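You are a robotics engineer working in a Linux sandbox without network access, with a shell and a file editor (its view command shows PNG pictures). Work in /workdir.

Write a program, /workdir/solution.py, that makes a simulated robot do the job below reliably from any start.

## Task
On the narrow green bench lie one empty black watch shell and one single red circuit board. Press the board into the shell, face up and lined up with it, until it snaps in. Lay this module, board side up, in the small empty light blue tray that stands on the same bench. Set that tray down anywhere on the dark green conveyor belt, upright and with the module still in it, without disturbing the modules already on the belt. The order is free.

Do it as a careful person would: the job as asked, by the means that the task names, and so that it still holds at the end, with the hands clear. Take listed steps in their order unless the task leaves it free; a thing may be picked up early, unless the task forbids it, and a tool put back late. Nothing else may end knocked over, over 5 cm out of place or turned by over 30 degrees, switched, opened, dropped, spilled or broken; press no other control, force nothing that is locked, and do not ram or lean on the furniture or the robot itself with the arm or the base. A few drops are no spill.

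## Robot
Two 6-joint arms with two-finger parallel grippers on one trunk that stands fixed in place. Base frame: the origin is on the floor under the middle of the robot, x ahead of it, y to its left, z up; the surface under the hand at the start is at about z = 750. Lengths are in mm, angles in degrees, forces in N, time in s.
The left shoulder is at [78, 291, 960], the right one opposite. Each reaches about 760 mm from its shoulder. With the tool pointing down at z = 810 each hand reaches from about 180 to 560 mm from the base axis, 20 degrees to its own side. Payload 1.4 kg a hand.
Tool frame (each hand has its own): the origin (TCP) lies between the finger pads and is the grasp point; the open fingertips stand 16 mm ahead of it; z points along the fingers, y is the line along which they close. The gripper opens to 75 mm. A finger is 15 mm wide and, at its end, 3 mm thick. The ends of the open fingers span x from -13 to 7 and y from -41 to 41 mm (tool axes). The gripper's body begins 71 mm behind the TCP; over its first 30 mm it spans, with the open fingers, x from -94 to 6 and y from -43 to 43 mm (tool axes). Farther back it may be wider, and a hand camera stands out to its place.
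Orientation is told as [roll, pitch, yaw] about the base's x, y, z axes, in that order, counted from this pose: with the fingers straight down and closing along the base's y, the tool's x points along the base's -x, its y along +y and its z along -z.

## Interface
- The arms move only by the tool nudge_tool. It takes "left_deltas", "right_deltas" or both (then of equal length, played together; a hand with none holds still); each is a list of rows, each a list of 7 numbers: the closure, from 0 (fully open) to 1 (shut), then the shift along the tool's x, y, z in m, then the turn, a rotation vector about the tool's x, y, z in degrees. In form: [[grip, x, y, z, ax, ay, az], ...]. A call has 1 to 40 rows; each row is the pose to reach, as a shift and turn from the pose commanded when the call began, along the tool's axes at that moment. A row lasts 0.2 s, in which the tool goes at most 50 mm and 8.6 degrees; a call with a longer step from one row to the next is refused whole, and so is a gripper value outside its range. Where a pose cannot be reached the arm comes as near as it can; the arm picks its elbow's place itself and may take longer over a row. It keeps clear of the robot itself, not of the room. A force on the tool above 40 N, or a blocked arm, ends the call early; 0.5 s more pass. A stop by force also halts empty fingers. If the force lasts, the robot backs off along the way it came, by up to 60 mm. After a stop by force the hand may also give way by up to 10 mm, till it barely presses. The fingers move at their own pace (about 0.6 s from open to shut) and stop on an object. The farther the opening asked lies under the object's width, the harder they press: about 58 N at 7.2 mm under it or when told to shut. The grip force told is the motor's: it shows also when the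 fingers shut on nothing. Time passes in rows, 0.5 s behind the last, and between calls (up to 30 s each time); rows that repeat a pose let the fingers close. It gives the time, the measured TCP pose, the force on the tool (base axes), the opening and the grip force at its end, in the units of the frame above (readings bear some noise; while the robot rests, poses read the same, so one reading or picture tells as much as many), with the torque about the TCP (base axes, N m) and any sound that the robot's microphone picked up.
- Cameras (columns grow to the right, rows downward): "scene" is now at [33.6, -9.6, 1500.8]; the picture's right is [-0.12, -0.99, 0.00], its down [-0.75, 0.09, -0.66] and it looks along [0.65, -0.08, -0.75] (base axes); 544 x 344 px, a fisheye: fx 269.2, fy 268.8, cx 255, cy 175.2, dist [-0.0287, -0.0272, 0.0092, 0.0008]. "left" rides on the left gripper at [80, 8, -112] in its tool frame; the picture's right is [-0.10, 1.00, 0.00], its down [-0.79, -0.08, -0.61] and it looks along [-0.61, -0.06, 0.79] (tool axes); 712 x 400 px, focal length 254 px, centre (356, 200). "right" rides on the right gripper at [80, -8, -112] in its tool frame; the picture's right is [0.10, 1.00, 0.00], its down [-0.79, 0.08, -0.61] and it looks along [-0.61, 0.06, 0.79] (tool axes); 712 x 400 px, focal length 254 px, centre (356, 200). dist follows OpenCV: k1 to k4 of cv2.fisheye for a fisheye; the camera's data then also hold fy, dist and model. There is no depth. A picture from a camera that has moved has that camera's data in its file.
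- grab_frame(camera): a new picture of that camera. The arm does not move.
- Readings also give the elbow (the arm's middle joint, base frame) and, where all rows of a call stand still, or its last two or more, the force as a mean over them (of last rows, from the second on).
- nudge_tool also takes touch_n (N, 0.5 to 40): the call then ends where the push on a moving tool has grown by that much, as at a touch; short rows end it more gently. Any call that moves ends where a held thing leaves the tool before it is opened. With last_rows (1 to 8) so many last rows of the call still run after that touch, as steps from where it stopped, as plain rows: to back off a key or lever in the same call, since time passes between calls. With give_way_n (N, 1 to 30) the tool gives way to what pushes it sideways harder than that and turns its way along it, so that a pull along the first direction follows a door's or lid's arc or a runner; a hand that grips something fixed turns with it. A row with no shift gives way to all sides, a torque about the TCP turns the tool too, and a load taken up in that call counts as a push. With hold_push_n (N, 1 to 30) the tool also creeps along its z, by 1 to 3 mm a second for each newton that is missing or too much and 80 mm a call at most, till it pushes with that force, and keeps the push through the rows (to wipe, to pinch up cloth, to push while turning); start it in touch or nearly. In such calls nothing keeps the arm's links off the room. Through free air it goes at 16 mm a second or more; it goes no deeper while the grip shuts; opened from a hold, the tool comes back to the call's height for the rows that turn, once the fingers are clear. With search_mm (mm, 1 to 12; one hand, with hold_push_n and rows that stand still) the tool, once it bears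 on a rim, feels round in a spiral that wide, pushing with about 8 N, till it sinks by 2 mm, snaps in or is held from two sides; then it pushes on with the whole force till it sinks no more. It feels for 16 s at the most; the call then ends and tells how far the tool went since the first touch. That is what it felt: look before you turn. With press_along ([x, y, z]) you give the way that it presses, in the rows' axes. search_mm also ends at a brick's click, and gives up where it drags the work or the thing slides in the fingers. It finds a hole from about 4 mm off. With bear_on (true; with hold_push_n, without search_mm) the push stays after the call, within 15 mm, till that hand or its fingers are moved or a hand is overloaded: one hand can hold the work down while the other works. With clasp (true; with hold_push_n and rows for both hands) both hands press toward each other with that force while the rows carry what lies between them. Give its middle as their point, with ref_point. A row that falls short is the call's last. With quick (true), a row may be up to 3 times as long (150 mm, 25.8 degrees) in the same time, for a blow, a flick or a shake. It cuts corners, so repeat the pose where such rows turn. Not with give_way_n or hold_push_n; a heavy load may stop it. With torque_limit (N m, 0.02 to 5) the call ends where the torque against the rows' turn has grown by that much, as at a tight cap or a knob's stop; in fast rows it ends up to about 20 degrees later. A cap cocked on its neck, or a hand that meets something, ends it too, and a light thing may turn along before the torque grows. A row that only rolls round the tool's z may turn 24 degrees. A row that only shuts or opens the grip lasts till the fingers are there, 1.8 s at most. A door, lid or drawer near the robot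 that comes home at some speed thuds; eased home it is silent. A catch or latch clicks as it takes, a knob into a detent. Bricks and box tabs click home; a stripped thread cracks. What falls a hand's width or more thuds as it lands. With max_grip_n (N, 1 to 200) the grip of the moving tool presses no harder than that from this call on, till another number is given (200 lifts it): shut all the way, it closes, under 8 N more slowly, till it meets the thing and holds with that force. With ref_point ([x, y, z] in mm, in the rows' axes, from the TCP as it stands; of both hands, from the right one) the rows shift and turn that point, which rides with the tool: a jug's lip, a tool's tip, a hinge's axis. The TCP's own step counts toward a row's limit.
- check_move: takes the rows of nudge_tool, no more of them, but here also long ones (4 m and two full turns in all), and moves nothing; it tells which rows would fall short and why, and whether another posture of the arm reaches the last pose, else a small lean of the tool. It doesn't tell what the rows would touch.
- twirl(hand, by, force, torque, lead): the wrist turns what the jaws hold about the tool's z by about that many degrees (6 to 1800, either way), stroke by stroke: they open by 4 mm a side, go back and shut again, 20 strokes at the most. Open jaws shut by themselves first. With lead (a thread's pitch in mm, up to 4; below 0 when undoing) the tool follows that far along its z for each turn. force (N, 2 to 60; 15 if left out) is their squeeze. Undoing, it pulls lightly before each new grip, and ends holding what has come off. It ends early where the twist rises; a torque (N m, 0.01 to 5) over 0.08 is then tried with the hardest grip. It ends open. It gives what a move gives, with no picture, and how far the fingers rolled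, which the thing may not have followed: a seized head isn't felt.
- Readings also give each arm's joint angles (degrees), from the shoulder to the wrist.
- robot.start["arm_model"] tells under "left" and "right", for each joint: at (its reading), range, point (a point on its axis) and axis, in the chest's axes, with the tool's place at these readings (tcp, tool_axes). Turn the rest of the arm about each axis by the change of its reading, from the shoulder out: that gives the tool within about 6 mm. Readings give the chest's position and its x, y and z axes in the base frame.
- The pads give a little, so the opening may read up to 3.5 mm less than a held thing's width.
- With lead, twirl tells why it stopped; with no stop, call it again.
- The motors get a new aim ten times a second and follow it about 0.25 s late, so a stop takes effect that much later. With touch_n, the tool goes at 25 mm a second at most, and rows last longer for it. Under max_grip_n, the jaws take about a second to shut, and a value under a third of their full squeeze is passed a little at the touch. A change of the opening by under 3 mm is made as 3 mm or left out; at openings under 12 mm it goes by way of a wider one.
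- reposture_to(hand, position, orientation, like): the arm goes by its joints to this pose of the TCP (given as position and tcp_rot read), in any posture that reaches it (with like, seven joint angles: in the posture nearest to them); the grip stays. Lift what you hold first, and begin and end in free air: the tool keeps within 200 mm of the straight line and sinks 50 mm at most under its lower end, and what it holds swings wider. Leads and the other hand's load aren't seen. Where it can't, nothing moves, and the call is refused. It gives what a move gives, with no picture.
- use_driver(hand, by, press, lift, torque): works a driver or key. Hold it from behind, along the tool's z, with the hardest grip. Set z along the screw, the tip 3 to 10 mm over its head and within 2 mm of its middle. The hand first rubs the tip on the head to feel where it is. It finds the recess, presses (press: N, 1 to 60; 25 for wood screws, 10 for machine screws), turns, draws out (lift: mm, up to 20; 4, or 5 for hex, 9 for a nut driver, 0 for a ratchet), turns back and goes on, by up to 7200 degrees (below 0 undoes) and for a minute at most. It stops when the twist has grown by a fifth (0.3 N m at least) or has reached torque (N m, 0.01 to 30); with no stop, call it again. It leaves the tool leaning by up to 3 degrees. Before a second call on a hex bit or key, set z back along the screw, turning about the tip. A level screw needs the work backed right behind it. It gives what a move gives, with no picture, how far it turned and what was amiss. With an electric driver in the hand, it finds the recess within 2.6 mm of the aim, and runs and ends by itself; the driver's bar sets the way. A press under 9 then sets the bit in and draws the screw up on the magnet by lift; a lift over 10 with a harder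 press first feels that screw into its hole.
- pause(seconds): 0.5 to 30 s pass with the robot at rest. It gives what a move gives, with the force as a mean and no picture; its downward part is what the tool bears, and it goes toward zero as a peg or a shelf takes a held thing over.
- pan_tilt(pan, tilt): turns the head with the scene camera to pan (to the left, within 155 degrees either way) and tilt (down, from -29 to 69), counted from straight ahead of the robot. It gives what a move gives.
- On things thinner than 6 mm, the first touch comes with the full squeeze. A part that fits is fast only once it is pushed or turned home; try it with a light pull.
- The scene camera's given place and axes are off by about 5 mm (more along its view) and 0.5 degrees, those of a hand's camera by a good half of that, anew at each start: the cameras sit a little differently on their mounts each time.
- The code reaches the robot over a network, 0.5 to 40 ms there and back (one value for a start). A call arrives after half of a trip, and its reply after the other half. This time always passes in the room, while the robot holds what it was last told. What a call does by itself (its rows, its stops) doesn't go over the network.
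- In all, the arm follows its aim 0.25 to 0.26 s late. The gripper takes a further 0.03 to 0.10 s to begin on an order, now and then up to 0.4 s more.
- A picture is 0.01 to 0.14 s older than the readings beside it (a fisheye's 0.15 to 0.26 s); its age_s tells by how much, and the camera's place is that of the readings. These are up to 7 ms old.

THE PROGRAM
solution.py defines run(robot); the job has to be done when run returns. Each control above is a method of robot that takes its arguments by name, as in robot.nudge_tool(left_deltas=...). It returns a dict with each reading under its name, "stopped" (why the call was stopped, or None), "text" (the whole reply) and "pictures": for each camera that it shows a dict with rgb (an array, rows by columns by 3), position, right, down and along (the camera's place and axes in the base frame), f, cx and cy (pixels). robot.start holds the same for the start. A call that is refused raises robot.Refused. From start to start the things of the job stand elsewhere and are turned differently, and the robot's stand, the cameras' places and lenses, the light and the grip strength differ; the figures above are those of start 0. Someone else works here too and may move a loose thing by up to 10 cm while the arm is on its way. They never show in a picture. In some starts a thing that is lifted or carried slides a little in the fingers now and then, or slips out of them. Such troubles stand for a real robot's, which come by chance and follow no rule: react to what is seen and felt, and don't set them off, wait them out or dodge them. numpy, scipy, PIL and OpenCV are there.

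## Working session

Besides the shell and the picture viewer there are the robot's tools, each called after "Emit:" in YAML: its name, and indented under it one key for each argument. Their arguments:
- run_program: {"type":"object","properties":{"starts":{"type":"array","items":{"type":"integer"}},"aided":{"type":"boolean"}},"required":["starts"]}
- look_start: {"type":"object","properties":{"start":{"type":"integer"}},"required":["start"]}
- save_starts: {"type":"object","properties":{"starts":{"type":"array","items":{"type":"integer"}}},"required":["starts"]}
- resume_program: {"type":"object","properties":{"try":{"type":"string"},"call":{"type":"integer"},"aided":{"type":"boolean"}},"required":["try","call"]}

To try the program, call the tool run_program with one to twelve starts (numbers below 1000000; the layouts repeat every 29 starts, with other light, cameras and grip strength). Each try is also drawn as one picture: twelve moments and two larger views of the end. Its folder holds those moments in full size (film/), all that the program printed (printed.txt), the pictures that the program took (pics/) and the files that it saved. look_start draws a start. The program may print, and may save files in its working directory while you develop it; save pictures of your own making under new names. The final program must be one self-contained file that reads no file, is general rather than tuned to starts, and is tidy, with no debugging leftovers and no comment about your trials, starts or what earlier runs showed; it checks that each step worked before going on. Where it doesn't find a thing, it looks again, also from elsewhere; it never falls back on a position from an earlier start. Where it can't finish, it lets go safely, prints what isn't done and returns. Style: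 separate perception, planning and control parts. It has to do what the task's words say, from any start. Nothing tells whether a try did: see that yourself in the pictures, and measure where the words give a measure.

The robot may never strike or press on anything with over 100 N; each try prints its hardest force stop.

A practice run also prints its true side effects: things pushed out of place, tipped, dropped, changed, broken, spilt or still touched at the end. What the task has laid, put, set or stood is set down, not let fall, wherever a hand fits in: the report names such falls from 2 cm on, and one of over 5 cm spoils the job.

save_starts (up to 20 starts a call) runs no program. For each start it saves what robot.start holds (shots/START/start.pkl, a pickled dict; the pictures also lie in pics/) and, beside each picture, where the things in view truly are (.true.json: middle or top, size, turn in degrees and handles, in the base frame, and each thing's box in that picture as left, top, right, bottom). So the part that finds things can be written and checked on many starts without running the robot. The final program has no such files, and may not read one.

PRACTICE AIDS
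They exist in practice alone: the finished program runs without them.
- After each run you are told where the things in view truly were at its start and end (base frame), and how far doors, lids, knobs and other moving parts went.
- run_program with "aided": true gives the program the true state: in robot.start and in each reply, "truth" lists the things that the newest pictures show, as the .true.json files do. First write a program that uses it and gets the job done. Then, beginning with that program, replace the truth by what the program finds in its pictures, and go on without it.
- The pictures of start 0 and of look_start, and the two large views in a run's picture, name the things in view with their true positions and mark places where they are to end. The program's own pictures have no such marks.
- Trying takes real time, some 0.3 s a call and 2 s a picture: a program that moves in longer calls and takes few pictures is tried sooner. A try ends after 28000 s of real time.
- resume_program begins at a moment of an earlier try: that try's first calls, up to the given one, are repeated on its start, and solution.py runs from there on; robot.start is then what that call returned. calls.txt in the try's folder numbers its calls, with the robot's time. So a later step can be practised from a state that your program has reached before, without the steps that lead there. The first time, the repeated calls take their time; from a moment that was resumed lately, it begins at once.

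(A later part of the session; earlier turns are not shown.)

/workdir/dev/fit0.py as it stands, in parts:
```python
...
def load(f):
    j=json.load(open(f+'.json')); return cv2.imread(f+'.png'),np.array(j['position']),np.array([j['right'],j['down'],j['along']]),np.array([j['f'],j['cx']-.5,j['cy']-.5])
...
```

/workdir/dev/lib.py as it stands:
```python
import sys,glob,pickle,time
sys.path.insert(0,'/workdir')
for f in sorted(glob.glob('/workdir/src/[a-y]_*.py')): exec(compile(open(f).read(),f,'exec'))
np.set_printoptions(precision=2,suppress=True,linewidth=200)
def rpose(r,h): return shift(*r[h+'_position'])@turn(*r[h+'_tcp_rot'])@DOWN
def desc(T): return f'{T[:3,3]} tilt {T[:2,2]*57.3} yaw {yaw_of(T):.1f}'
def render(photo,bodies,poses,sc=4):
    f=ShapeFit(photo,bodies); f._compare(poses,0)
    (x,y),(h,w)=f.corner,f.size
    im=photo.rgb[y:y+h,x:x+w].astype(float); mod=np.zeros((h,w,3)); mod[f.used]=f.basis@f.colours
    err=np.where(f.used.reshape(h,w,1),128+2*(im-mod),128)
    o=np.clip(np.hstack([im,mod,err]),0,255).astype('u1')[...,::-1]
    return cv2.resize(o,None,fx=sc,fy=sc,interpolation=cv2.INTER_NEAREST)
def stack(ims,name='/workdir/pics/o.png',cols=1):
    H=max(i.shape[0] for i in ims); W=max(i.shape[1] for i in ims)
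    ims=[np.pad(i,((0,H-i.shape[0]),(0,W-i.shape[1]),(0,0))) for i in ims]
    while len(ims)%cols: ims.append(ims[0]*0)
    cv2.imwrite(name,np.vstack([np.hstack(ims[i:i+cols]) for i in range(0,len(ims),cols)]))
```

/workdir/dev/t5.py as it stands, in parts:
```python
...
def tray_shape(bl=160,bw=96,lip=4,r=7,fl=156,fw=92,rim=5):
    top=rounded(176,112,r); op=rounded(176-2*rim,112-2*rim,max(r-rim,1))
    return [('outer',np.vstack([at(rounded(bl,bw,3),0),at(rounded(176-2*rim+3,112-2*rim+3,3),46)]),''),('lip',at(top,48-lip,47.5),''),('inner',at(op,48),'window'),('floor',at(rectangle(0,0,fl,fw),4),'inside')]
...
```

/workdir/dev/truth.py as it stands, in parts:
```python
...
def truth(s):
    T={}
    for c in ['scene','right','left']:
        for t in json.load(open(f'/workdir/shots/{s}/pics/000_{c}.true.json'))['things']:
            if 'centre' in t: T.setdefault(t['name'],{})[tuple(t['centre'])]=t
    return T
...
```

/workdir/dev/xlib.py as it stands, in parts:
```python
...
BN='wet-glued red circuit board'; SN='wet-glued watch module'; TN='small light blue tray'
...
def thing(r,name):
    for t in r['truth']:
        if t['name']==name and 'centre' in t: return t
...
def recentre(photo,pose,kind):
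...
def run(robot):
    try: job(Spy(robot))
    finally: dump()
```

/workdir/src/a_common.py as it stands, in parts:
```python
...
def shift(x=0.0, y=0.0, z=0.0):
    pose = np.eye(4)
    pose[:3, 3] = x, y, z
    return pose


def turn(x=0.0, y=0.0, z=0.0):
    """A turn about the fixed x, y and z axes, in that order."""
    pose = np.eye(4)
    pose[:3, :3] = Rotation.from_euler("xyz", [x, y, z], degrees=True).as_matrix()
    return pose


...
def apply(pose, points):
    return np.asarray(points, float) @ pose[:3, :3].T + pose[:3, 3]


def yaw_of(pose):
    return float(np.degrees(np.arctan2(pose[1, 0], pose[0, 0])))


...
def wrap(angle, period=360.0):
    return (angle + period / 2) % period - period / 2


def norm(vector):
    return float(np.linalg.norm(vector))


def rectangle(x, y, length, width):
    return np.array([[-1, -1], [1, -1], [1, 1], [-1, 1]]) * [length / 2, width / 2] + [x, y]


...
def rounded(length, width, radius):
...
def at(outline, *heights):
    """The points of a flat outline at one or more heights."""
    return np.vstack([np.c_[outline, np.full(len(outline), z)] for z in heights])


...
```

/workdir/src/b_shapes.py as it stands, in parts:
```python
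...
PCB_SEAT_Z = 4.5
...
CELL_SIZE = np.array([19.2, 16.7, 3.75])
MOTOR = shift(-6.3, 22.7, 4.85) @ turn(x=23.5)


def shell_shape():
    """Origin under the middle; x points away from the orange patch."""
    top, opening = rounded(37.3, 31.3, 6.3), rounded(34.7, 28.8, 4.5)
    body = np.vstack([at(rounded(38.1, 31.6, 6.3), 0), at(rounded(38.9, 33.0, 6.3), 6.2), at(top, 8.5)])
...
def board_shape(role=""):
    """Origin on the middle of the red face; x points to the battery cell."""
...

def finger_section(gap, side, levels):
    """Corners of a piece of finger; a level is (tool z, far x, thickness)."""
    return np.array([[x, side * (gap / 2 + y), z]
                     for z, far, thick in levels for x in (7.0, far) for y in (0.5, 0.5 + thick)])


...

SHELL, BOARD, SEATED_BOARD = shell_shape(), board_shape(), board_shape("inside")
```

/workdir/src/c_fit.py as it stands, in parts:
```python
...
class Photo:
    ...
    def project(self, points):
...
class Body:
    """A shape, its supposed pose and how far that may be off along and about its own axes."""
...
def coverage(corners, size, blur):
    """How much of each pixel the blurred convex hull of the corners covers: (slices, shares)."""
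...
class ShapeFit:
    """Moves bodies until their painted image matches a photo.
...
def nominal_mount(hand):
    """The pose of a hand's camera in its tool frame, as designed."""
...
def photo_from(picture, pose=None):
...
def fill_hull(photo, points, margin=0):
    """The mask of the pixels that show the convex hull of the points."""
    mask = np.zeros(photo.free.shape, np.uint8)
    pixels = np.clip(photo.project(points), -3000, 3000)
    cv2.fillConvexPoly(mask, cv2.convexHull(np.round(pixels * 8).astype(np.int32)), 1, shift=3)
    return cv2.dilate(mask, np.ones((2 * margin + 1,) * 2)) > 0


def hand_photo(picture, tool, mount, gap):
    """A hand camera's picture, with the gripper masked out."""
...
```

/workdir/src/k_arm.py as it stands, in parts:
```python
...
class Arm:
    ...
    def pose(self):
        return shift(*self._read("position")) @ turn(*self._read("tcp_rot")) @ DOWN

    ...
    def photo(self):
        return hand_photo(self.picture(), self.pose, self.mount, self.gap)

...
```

View /workdir/pics/o.png

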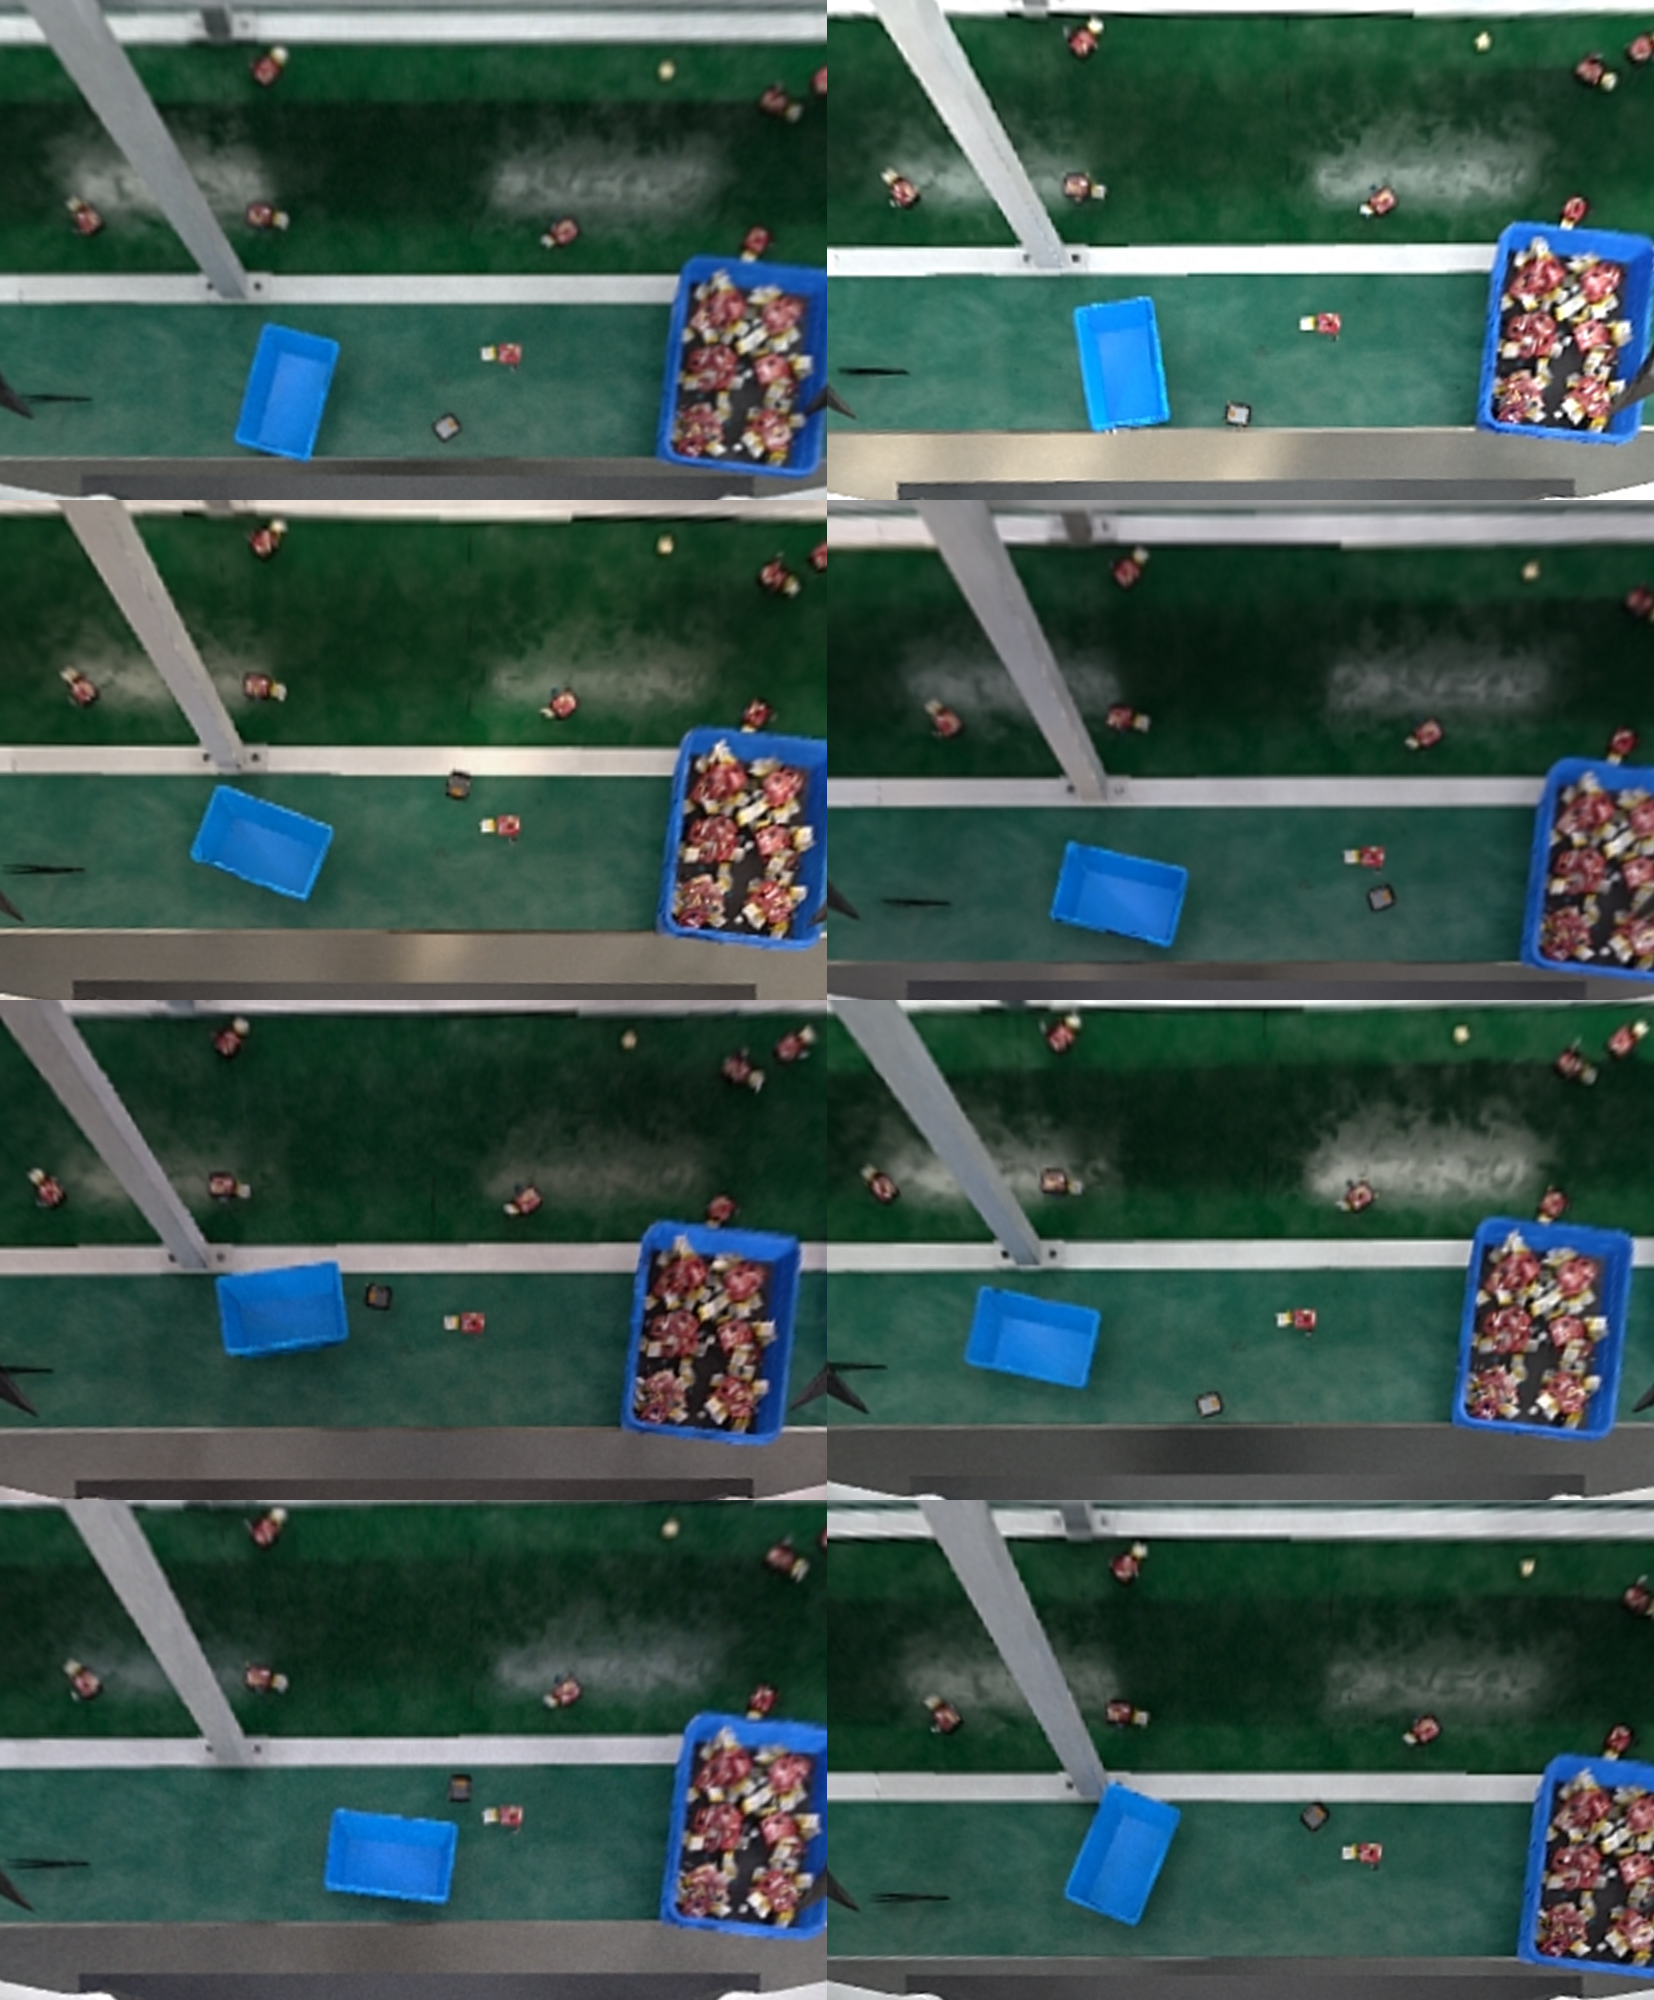

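```bash
cd /workdir; export OMP_NUM_THREADS=1; cat > dev/col.py <<'E'
exec(open('/workdir/dev/lib.py').read())
exec(open('/workdir/dev/xlib.py').read())
import json
C={}
for s in range(0,32):
    st=pickle.load(open(f'shots/{s}/start.pkl','rb'))
    for c in ('right',):
        ph=hand_photo(st['pictures'][c],rpose(st,c),nominal_mount(c),75)
        for t in json.load(open(f'shots/{s}/pics/000_{c}.true.json'))['things']:
            if 'centre' not in t: continue
            if t['name']==BN: sh,k,T=BOARD,'b',shift(*t['centre'][:2],753.3)@turn(z=t['yaw'])@shift(-13.2,-7.3)@turn(0.5,-2.2)
            elif t['name']==SN: sh,k,T=SHELL,'s',shift(*t['centre'][:2],750)@turn(z=t['yaw'])
            else: continue
            try: T=recentre(ph,T,k)
            except Exception: continue
            m=ShapeFit(ph,[Body(sh,T,(5,5,10,2,2,5))]).run((2,1,1,0,0))
            for n,v in m.colour.items():
                if m.area[n]>3: C.setdefault(n,[]).append(v)
            uv=ph.project(T[:3,3]).astype(int)
            C.setdefault('green',[]).append(np.median(ph.rgb[max(uv[1]-50,0):uv[1]+50,max(uv[0]-50,0):uv[0]+50].reshape(-1,3),0))
for n,v in C.items(): print(n,len(v),np.median(v,0).round(),np.percentile(v,10,0).round(),np.percentile(v,90,0).round())
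E
python3 dev/col.py; cat runs/014_start14/printed.txt | head -20; python3 - <<'E'
import cv2,glob,numpy as np
f=sorted(glob.glob('/workdir/runs/014_start14/pics/*right.png'))[-1]; g=sorted(glob.glob('/workdir/runs/014_start22/pics/*right.png'))[-1]
cv2.imwrite('/workdir/pics/o.png',np.hstack([cv2.imread(f),cv2.imread(g)]))
E
```

```text
display 31 [133. 136. 153.] [102.  99. 101.] [208. 211. 225.]
floor 31 [41. 36. 34.] [15.  8. 12.] [69. 67. 69.]
glue-1 29 [153. 153. 157.] [93. 93. 96.] [192. 192. 198.]
glue1 29 [136. 137. 134.] [87. 86. 88.] [185. 183. 181.]
inner 31 [4. 4. 4.] [-24. -23. -24.] [18. 18. 15.]
patch 31 [183. 131.  71.] [147. 105.  48.] [207. 152.  95.]
rim 31 [87. 94. 93.] [48. 60. 58.] [138. 148. 149.]
stud-1-1 13 [278. 268. 210.] [226. 215. 165.] [313. 307. 275.]
stud-11 14 [238. 222. 172.] [119. 113.  86.] [311. 295. 246.]
stud1-1 15 [247. 217. 168.] [165. 157. 127.] [313. 303. 252.]
stud11 14 [232. 223. 175.] [153. 137. 106.] [311. 301. 259.]
wall 31 [15. 23. 19.] [-0.  7.  4.] [35. 44. 40.]
green 60 [ 61. 107.  96.] [50. 93. 80.] [ 90. 127. 117.]
blob 29 [116. 146. 194.] [ 94. 124. 166.] [138. 160. 211.]
can 29 [240. 211. 229.] [188. 161. 168.] [265. 251. 268.]
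cell 29 [249. 247. 245.] [216. 215. 220.] [255. 256. 256.]
cell side 29 [29. 45. 40.] [-9. 10.  0.] [82. 90. 82.]
chip 29 [81. 36. 38.] [60. 20. 22.] [106.  57.  59.]
hole 29 [251. 174. 192.] [217. 129. 140.] [392. 284. 294.]
motor 29 [63. 68. 69.] [26. 33. 32.] [116. 114. 121.]
motor side 29 [161. 156. 163.] [117. 113. 115.] [216. 212. 220.]
pads 29 [223. 171. 123.] [177. 136. 100.] [256. 215. 169.]
pcb 29 [187.  90.  95.] [154.  67.  75.] [206. 103. 118.]
pink 29 [209. 153. 152.] [170. 127. 122.] [227. 179. 181.]
plug 29 [267. 276. 268.] [243. 239. 234.] [274. 291. 286.]
print 29 [303. 287. 299.] [263. 231. 239.] [332. 335. 347.]
ring 29 [127. 102.  47.] [55. 42. -9.] [185. 148.  95.]
tape 29 [230. 206.  77.] [195. 169.  57.] [248. 233. 125.]
mount [-0.41 -1.93  1.  ]
```

View /workdir/pics/o.png

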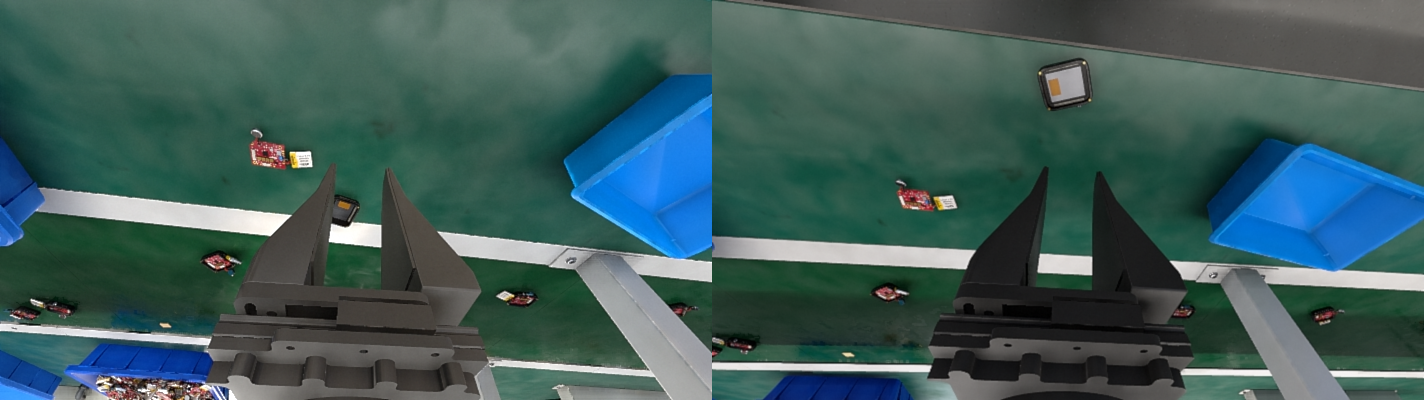

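```bash
cd /workdir; export OMP_NUM_THREADS=1; python3 - <<'E'
import re
p='src/b_shapes.py'; s=open(p).read()
s=s.replace('''def finger_section(''','''def tray_shape():
    """Origin under the middle; x runs along the long side."""
    body = np.vstack([at(rounded(148, 84, 3), 0), at(rounded(168, 104, 3), 43)])
    return [("tray side", body, ""), ("lip", at(rounded(*TRAY_SIZE[:2], 8), 43, 47.5), ""),
            ("tray wall", at(rounded(164, 100, 2), TRAY_SIZE[2]), "window"),
            ("tray floor", at(rectangle(0, 0, *TRAY_FLOOR[:2]), TRAY_FLOOR[2]), "inside")]


def placed(shape, pose):
    return [(material, apply(pose, points), role) for material, points, role in shape]


def finger_section(''')
s=s.replace('''SHELL, BOARD, SEATED_BOARD = shell_shape(), board_shape(), board_shape("inside")
''','''SHELL, BOARD, SEATED_BOARD, TRAY = shell_shape(), board_shape(), board_shape("inside"), tray_shape()
MODULE = SHELL + placed(SEATED_BOARD, shift(z=PCB_SEAT_Z))

COLOURS = {material: np.array(colour, float) for colour, materials in [
    ((15, 20, 18), "wall, inner, floor"), ((60, 65, 65), "rim, motor, cell side"),
    ((145, 146, 155), "display, glue-1, glue1, motor side"), ((183, 131, 71), "patch, ring"),
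    ((235, 220, 170), "stud-1-1, stud-11, stud1-1, stud11"), ((180, 80, 88), "pcb"),
    ((215, 160, 160), "pink, hole"), ((80, 36, 38), "chip"), ((223, 171, 123), "pads"),
    ((240, 238, 238), "plug, print, can, cell"), ((116, 146, 194), "blob"), ((230, 206, 77), "tape"),
    ((5, 100, 170), "tray side"), ((15, 135, 235), "lip, tray wall"), ((45, 140, 240), "tray floor"),
] for material in materials.split(", ")}
''')
s=s.replace('''MOTOR = shift(-6.3, 22.7, 4.85) @ turn(x=23.5)
''','''MOTOR = shift(-6.3, 22.7, 4.85) @ turn(x=23.5)
BOARD_AT_REST = shift(z=3.3) @ turn(0.5, -2.2)
TRAY_SIZE = np.array([176.0, 112.0, 48.0])
TRAY_FLOOR = np.array([140.0, 76.0, 4.0])
TRAY_SLOPE = 15.0
''')
open(p,'w').write(s)
E
cat > src/d_search.py <<'E'


# --------------------------------------------------------------------------------------
# Perception: searching a picture for a shape
# --------------------------------------------------------------------------------------

class TopView:
    """A photo redrawn as a level plane would look from above. Columns run along x, rows along y."""

    def __init__(self, photo, low, high, height, scale):
        self.photo, self.height, self.scale = photo, height, scale
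        self.xs, self.ys = np.arange(low[0], high[0], scale), np.arange(low[1], high[1], scale)
        self.x, self.y = np.meshgrid(self.xs, self.ys)
        pixels = photo.project(np.dstack([self.x, self.y, np.full_like(self.x, height)])).astype(np.float32)
        self.rgb = cv2.remap(photo.rgb, pixels, None, cv2.INTER_LINEAR).astype(np.float32)
        self.seen = cv2.remap(photo.free.astype(np.uint8), pixels, None, cv2.INTER_NEAREST) > 0
        red, green, blue = np.moveaxis(self.rgb, -1, 0)
        self.green = self.seen & (green > 1.15 * red + 4) & (green > 0.95 * blue)
        self.blue = self.seen & (blue > 1.25 * green + 8) & (blue > 2 * red)
        self.red = self.seen & (red > 1.4 * green + 8) & (red > 1.2 * blue)

    def shadow(self, points):
        """Where points come to lie in the plane, seen from the camera."""
        eye = self.photo.pose[:3, 3]
        return (eye + (points - eye) * (self.height - eye[2]) / (points[:, 2:] - eye[2]))[:, :2]


def sketch(view, shape, pose, radius, blur):
    """The shape in its usual colours, round its origin in a top view: (colours, coverage)."""
    size = (2 * radius + 1,) * 2
    image, rest, window = np.zeros(size + (3,)), np.ones(size), np.zeros(size)
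    layers = [(material, role) + coverage((view.shadow(points) - pose[:2, 3]) / view.scale + radius, size, blur)
              for material, points, role in placed(shape, pose)]
    for _, role, box, share in layers:
        if role == "window":
            window[box] = share
    for material, role, box, share in reversed(layers):
        share = (np.minimum(share, window[box]) if role == "inside" else share) * rest[box]
        image[box] += share[..., None] * COLOURS[material]
        rest[box] -= share
    return image, 1 - rest


def search(photo, shape, near, reach, allowed=None):
    """The place and yaw at which a shape that lies flat looks most like the photo: (pose, likeness).

    It looks within reach of the point near, whose height is that of the ground.
    """
    points = np.vstack([layer[1] for layer in shape])
    extent = np.linalg.norm(points[:, :2], axis=1).max() + 1.5 * points[:, 2].max()
    footprint = norm(near - photo.pose[:3, 3]) / photo.focal[0]
    scale = max(extent / 45, 0.7 * footprint)
    radius, blur = int(extent / scale) + 4, max(0.9 * footprint / scale, 0.8)
    half = np.asarray(reach) + radius * scale
    view = TopView(photo, near[:2] - half, near[:2] + half + scale, near[2], scale)
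    if view.green.sum() < 50:
        return shift(*near), 0.0
    ground = np.median(view.rgb[view.green], axis=0)
    image = cv2.GaussianBlur((view.rgb - ground) * view.seen[..., None], (0, 0), 0.6)
    energy = (image ** 2).sum(-1)
    x, y = view.x[radius:-radius, radius:-radius], view.y[radius:-radius, radius:-radius]
    open_to = 1.0 if allowed is None else allowed(x, y)
    best = shift(*near), 0.0
    for yaw in range(-180, 180, 10):
        colours, cover = sketch(view, shape, shift(*near) @ turn(z=yaw), radius, blur)
        template = (colours - cover[..., None] * ground).astype(np.float32)
        area = cv2.dilate((cover > 0.3).astype(np.float32), np.ones((3, 3)))
        likeness = open_to * 2 * cv2.matchTemplate(image, template, cv2.TM_CCORR) / (
            cv2.matchTemplate(energy, area, cv2.TM_CCORR) + (template ** 2).sum())
        spot = np.unravel_index(likeness.argmax(), likeness.shape)
        if likeness[spot] > best[1]:
            best = shift(x[spot], y[spot], near[2]) @ turn(z=yaw), float(likeness[spot])
    return best
E
cat > dev/t6.py <<'E'
exec(open('/workdir/dev/lib.py').read())
exec(open('/workdir/dev/xlib.py').read())
import json
from dev.truth import truth
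FLAT=placed(BOARD,BOARD_AT_REST)
def tp(t,n):
    T=shift(*t['centre'][:2],750)@turn(z=t['yaw'])
    return T@shift(-13.2,-7.3) if n==BN else T
for s in (0,1,3,7,12,13,14,18,19,22,23,27):
    L=pickle.load(open(f'runs/014_start{s}/log.pkl','rb'))
    e=[e for e in L if e[0]=='scene'][0]; ph=photo_from(e[2]['pictures']['scene'])
    off={3:-50,7:-150,18:-50,19:50,22:50,27:-50}.get(s,0); front=490 if s in (0,7,12,18,27) else 540
    o=f'{s:2d}'; t0=time.time()
    for n,sh in ((BN,FLAT),(SN,SHELL),(TN,TRAY),(SN,MODULE)):
        t=thing(e[2],n)
        P,l=search(ph,sh,np.array([front-160.,50,750]),(135,420),lambda x,y:y>off-340)
        if sh is TRAY: P,l=search(ph,sh,P[:3,3],30)
        T=tp(t,n); o+=f' | {(P-T)[:2,3].round()} {wrap(yaw_of(P)-yaw_of(T),180 if n==TN else 360):4.0f} {l:.2f}'
    print(o,round(time.time()-t0,1))
E
python3 dev/t6.py
```

```text
Traceback (most recent call last):
  File "/workdir/dev/t6.py", line 18, in <module>
    T=tp(t,n); o+=f' | {(P-T)[:2,3].round()} {wrap(yaw_of(P)-yaw_of(T),180 if n==TN else 360):4.0f} {l:.2f}'
  File "/workdir/dev/t6.py", line 7, in tp
    T=shift(*t['centre'][:2],750)@turn(z=t['yaw'])
             ~^^^^^^^^^^
TypeError: 'NoneType' object is not subscriptable
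```

```bash
cd /workdir; export OMP_NUM_THREADS=1; sed -i "s/t=thing(e\[2\],n)/t=thing(e[2],n) or list(truth(s).get(n,{0:dict(centre=[412,-127+off],yaw=90)}).values())[0]/" dev/t6.py; python3 dev/t6.py
```

```text
 0 | [ 1. -3.]    0 0.91 | [-1. -3.]   -6 0.90 | [ 2. -6.]    5 0.95 | [110. -97.]  -36 0.90 1.7
 1 | [-6.  7.]    0 0.94 | [-6.  7.]    1 0.72 | [-7.  6.]    2 0.97 | [ 131. -130.] -169 0.93 1.6
 3 | [-1.  6.]    0 0.89 | [-51.  12.] -157 0.79 | [-4.  6.]   -4 0.93 | [-53.  12.]  -67 0.87 1.6
 7 | [-3. -1.]    0 0.89 | [-4. -3.]   -4 0.84 | [-5.  3.]   -2 0.98 | [  50. -101.] -114 0.88 1.6
12 | [ 9. -1.]    0 0.85 | [ 29. -74.]  -85 0.77 | [ 7. -0.]    0 0.92 | [  29. -105.] -105 0.83 1.6
13 | [3. 1.]    0 0.88 | [67.  6.] -168 0.79 | [ 3. -1.]    0 0.90 | [ 67. -28.] -178 0.87 1.6
14 | [-8. -3.]    0 0.93 | [-64. -79.]   14 0.74 | [-6. -2.]    1 0.92 | [-66. -79.]  104 0.91 1.6
18 | [ 84. 428.]    0 0.87 | [57. 36.]    1 0.79 | [-5. -6.]    3 0.92 | [146. 438.]  -19 0.81 1.6
19 | [ 82. 474.]    0 0.87 | [ -41. -107.] -161 0.77 | [-4.  1.]    2 0.84 | [ 55. 333.]  179 0.82 1.6
22 | [-0. -6.]    0 0.87 | [ 1. -4.]    2 0.90 | [-0. -8.]    2 0.94 | [ 129. -150.]  -18 0.86 1.6
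23 | [ 6. -6.]    0 0.90 | [-32. -50.]  -74 0.78 | [ 5. -6.]   -3 0.96 | [-35. -82.]  -84 0.88 1.6
27 | [ 1. -5.]    0 0.89 | [-52. -55.]  -23 0.76 | [ 3. -4.]    2 0.92 | [-52. -88.]  -43 0.88 1.6
```

```bash
cd /workdir; export OMP_NUM_THREADS=1; python3 - <<'E'
p='src/d_search.py'; s=open(p).read()
s=s.replace('''def search(photo''','''def contrast(rgb, ground):
    """How colours differ from the ground's, by ratios, and more in hue than in brightness."""
    ratios = np.log((rgb + 30) / (ground + 30))
    return (ratios - 0.55 * ratios.mean(-1, keepdims=True)).astype(np.float32)


def search(photo''')
s=s.replace("cv2.GaussianBlur((view.rgb - ground) * view.seen[..., None], (0, 0), 0.6)","contrast(cv2.GaussianBlur(view.rgb, (0, 0), 0.6), ground) * view.seen[..., None]")
s=s.replace("template = (colours - cover[..., None] * ground).astype(np.float32)","template = contrast(colours + (1 - cover[..., None]) * ground, ground)")
s=s.replace("np.ones((3, 3)))","np.ones((5, 5)))")
open(p,'w').write(s)
E
sed -i "s/lambda x,y:y>off-340/lambda x,y:(y>off-340)\&(x<front-45)\&(x>front-275)/" dev/t6.py;  python3 dev/t6.py
```

```text
 0 | [ 1. -5.]    0 0.95 | [-1. -3.]   -6 0.89 | [ 2. -6.]    5 0.95 | [110. -99.]  -36 0.94 1.7
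 1 | [-6.  7.]    0 0.96 | [-4.  7.]    1 0.80 | [-3.  6.]    2 0.94 | [ 131. -130.] -169 0.95 1.7
 3 | [-1.  6.]    0 0.94 | [-53.  12.] -157 0.81 | [-8.  6.]   -4 0.92 | [-55.  12.]  -67 0.92 1.7
 7 | [-3. -3.]    0 0.93 | [-4. -3.]    6 0.88 | [-5.  3.]   -2 0.97 | [  50. -101.] -114 0.93 1.7
12 | [11. -1.]    0 0.92 | [8. 1.]   -5 0.80 | [ 7. -0.]    0 0.95 | [  29. -105.] -105 0.91 1.7
13 | [ 3. -1.]    0 0.93 | [ 5. -1.]    2 0.81 | [-1. -1.]    0 0.91 | [ 67. -28.] -178 0.92 1.7
14 | [-8. -3.]    0 0.94 | [-64. -79.]   14 0.72 | [-10.  -2.]    1 0.96 | [-69. -79.]  104 0.93 1.8
18 | [-6. -9.]    0 0.91 | [-6. -8.]   11 0.84 | [-5. -6.]    3 0.95 | [57.  3.]  -19 0.90 1.8
19 | [-3.  2.]    0 0.90 | [ -41. -141.]   99 0.73 | [-8.  1.]    2 0.91 | [ -43. -139.] -171 0.89 1.7
22 | [-0. -6.]    0 0.92 | [ 1. -4.]    2 0.90 | [-0. -8.]    2 0.95 | [ 129. -150.]  -18 0.91 1.7
23 | [ 6. -6.]    0 0.94 | [-32. -84.] -174 0.80 | [ 5. -6.]   -3 0.96 | [-35. -82.]  -84 0.93 1.6
27 | [ 1. -5.]    0 0.93 | [-52. -90.]  137 0.75 | [-1. -4.]    2 0.94 | [-52. -88.]  -43 0.92 1.7
```

```bash
cd /workdir; export OMP_NUM_THREADS=1; cat > dev/t7.py <<'E'
exec(open('/workdir/dev/lib.py').read())
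exec(open('/workdir/dev/xlib.py').read())
from dev.truth import truth
ims=[]
for s in (0,1,3,7,12,13,14,18,19,22,23,27):
    L=pickle.load(open(f'runs/014_start{s}/log.pkl','rb'))
    e=[e for e in L if e[0]=='scene'][0]; ph=photo_from(e[2]['pictures']['scene'])
    t=thing(e[2],SN) or list(truth(s)[SN].values())[0]; c=np.r_[t['centre'][:2],750]
    P,l=search(ph,SHELL,c,14); print(s,(P[:2,3]-c[:2]).round(),wrap(yaw_of(P)-t['yaw']),round(l,2))
    c=P[:3,3]; v=TopView(ph,c[:2]-40,c[:2]+41,750,2); g=np.median(v.rgb[v.green],0)
    col,cov=sketch(v,SHELL,P,20,1.3)
    ims.append(cv2.resize(np.hstack([v.rgb,col+(1-cov[...,None])*g]).astype('u1')[...,::-1],None,fx=4,fy=4,interpolation=0))
stack(ims,cols=4)
E
python3 dev/t7.py
```

```text
0 [ 0. -4.] 4.0 0.87
1 [-4.  6.] 1.0 0.8
3 [-2.  7.] -7.0 0.58
7 [-3. -1.] 6.0 0.89
12 [9. 1.] 5.0 0.8
13 [5. 1.] 2.0 0.77
14 [-14.  -5.] -75.99999999999999 0.63
18 [-6. -8.] 1.0 0.78
19 [-3.  2.] 9.0 0.59
22 [ 2. -6.] 2.0 0.9
23 [ 6. -5.] -4.0 0.76
27 [-1. -3.] -33.0 0.69
```

View /workdir/pics/o.png

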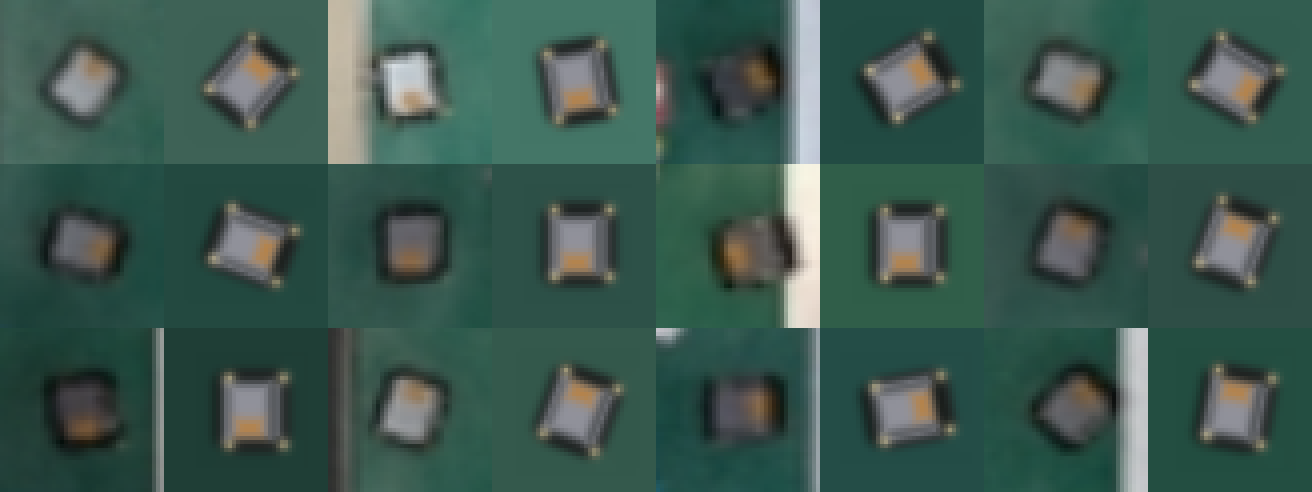

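```bash
cd /workdir; export OMP_NUM_THREADS=1; python3 - <<'E'
p='src/d_search.py'; s=open(p).read()
s=s.replace("ratios - 0.55 *","ratios - 0.72 *")
s=s.replace('''    image = contrast(cv2.GaussianBlur(view.rgb, (0, 0), 0.6), ground) * view.seen[..., None]
''','''    strips = opened(~view.green, 1, 3 * extent / scale, grow=1)
    image = contrast(cv2.GaussianBlur(view.rgb, (0, 0), 0.6), ground) * (view.seen & ~strips)[..., None]
''')
s=s.replace("template = contrast(colours + (1","template = contrast(colours * np.sqrt(ground[1] / 107) + (1")
s=s.replace('''def sketch(''','''def opened(mask, columns, rows, grow=0):
    """The parts of a mask in which a box of that many pixels fits, grown by a margin."""
    box = np.ones((int(rows) | 1, int(columns) | 1), np.uint8)
    parts = cv2.morphologyEx(mask.astype(np.uint8), cv2.MORPH_OPEN, box,
                             borderType=cv2.BORDER_CONSTANT, borderValue=0)
    return cv2.dilate(parts, np.ones((2 * grow + 1,) * 2)) > 0


def sketch(''')
open(p,'w').write(s)
p='src/b_shapes.py'; s=open(p).read()
s=s.replace('((145, 146, 155), "display','((125, 122, 135), "display').replace('((60, 65, 65), "rim','((45, 48, 48), "rim')
open(p,'w').write(s)
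p='dev/t6.py'; s=open(p).read()
s=s.replace(",(SN,MODULE)","").replace("        T=tp(t,n)","        if sh is FLAT: ph.free&=~fill_hull(ph,apply(P,np.vstack([l[1] for l in FLAT])),1)\n        if sh is SHELL:\n            p2=photo_from(e[2]['pictures']['scene']); p2.free=ph.free&~fill_hull(ph,apply(P,np.vstack([l[1] for l in SHELL])),2); o+=' (next %.2f %.2f)'%tuple(search(p2,z,np.array([front-160.,50,750]),(135,420),lambda x,y:(y>off-340)&(x<front-45)&(x>front-275))[1] for z in (FLAT,SHELL))\n        T=tp(t,n)")
open(p,'w').write(s)
E
python3 dev/t6.py
```

```text
 0 | [-1. -5.]    0 0.96 (next 0.54 0.58) | [-1. -3.]   -6 0.88 | [ 2. -6.]    5 0.96 2.0
 1 | [-6.  7.]    0 0.96 (next 0.47 0.49) | [-6.  7.]    1 0.89 | [-3.  6.]    2 0.95 2.0
 3 | [-1.  6.]    0 0.96 (next 0.48 0.51) | [-2.  5.]    3 0.85 | [-8.  6.]   -4 0.93 2.0
 7 | [-3. -3.]    0 0.95 (next 0.57 0.58) | [-4. -3.]    6 0.92 | [-5.  3.]   -2 0.97 2.0
12 | [11. -1.]    0 0.96 (next 0.53 0.58) | [8. 1.]   -5 0.93 | [ 7. -0.]    0 0.96 1.9
13 | [ 3. -1.]    0 0.95 (next 0.38 0.43) | [ 5. -1.]    2 0.92 | [-1. -1.]    0 0.94 1.9
14 | [-10.  -3.]    0 0.95 (next 0.48 0.50) | [-9. -4.]  -16 0.82 | [-10.  -2.]    1 0.97 1.9
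18 | [-6. -9.]    0 0.95 (next 0.55 0.57) | [-6. -8.]    1 0.93 | [-5. -6.]    3 0.97 2.0
19 | [-3.  2.]    0 0.95 (next 0.45 0.52) | [-3.  2.]   -1 0.85 | [-8.  1.]    2 0.94 1.9
22 | [-0. -6.]    0 0.95 (next 0.54 0.58) | [ 1. -7.]    2 0.90 | [ -0. -12.]    2 0.96 1.9
23 | [ 6. -6.]    0 0.96 (next 0.41 0.44) | [ 8. -7.]   -4 0.89 | [ 5. -6.]   -3 0.96 2.0
27 | [ 1. -5.]    0 0.96 (next 0.54 0.55) | [ 2. -5.]   -3 0.87 | [-1. -4.]    2 0.95 2.0
```

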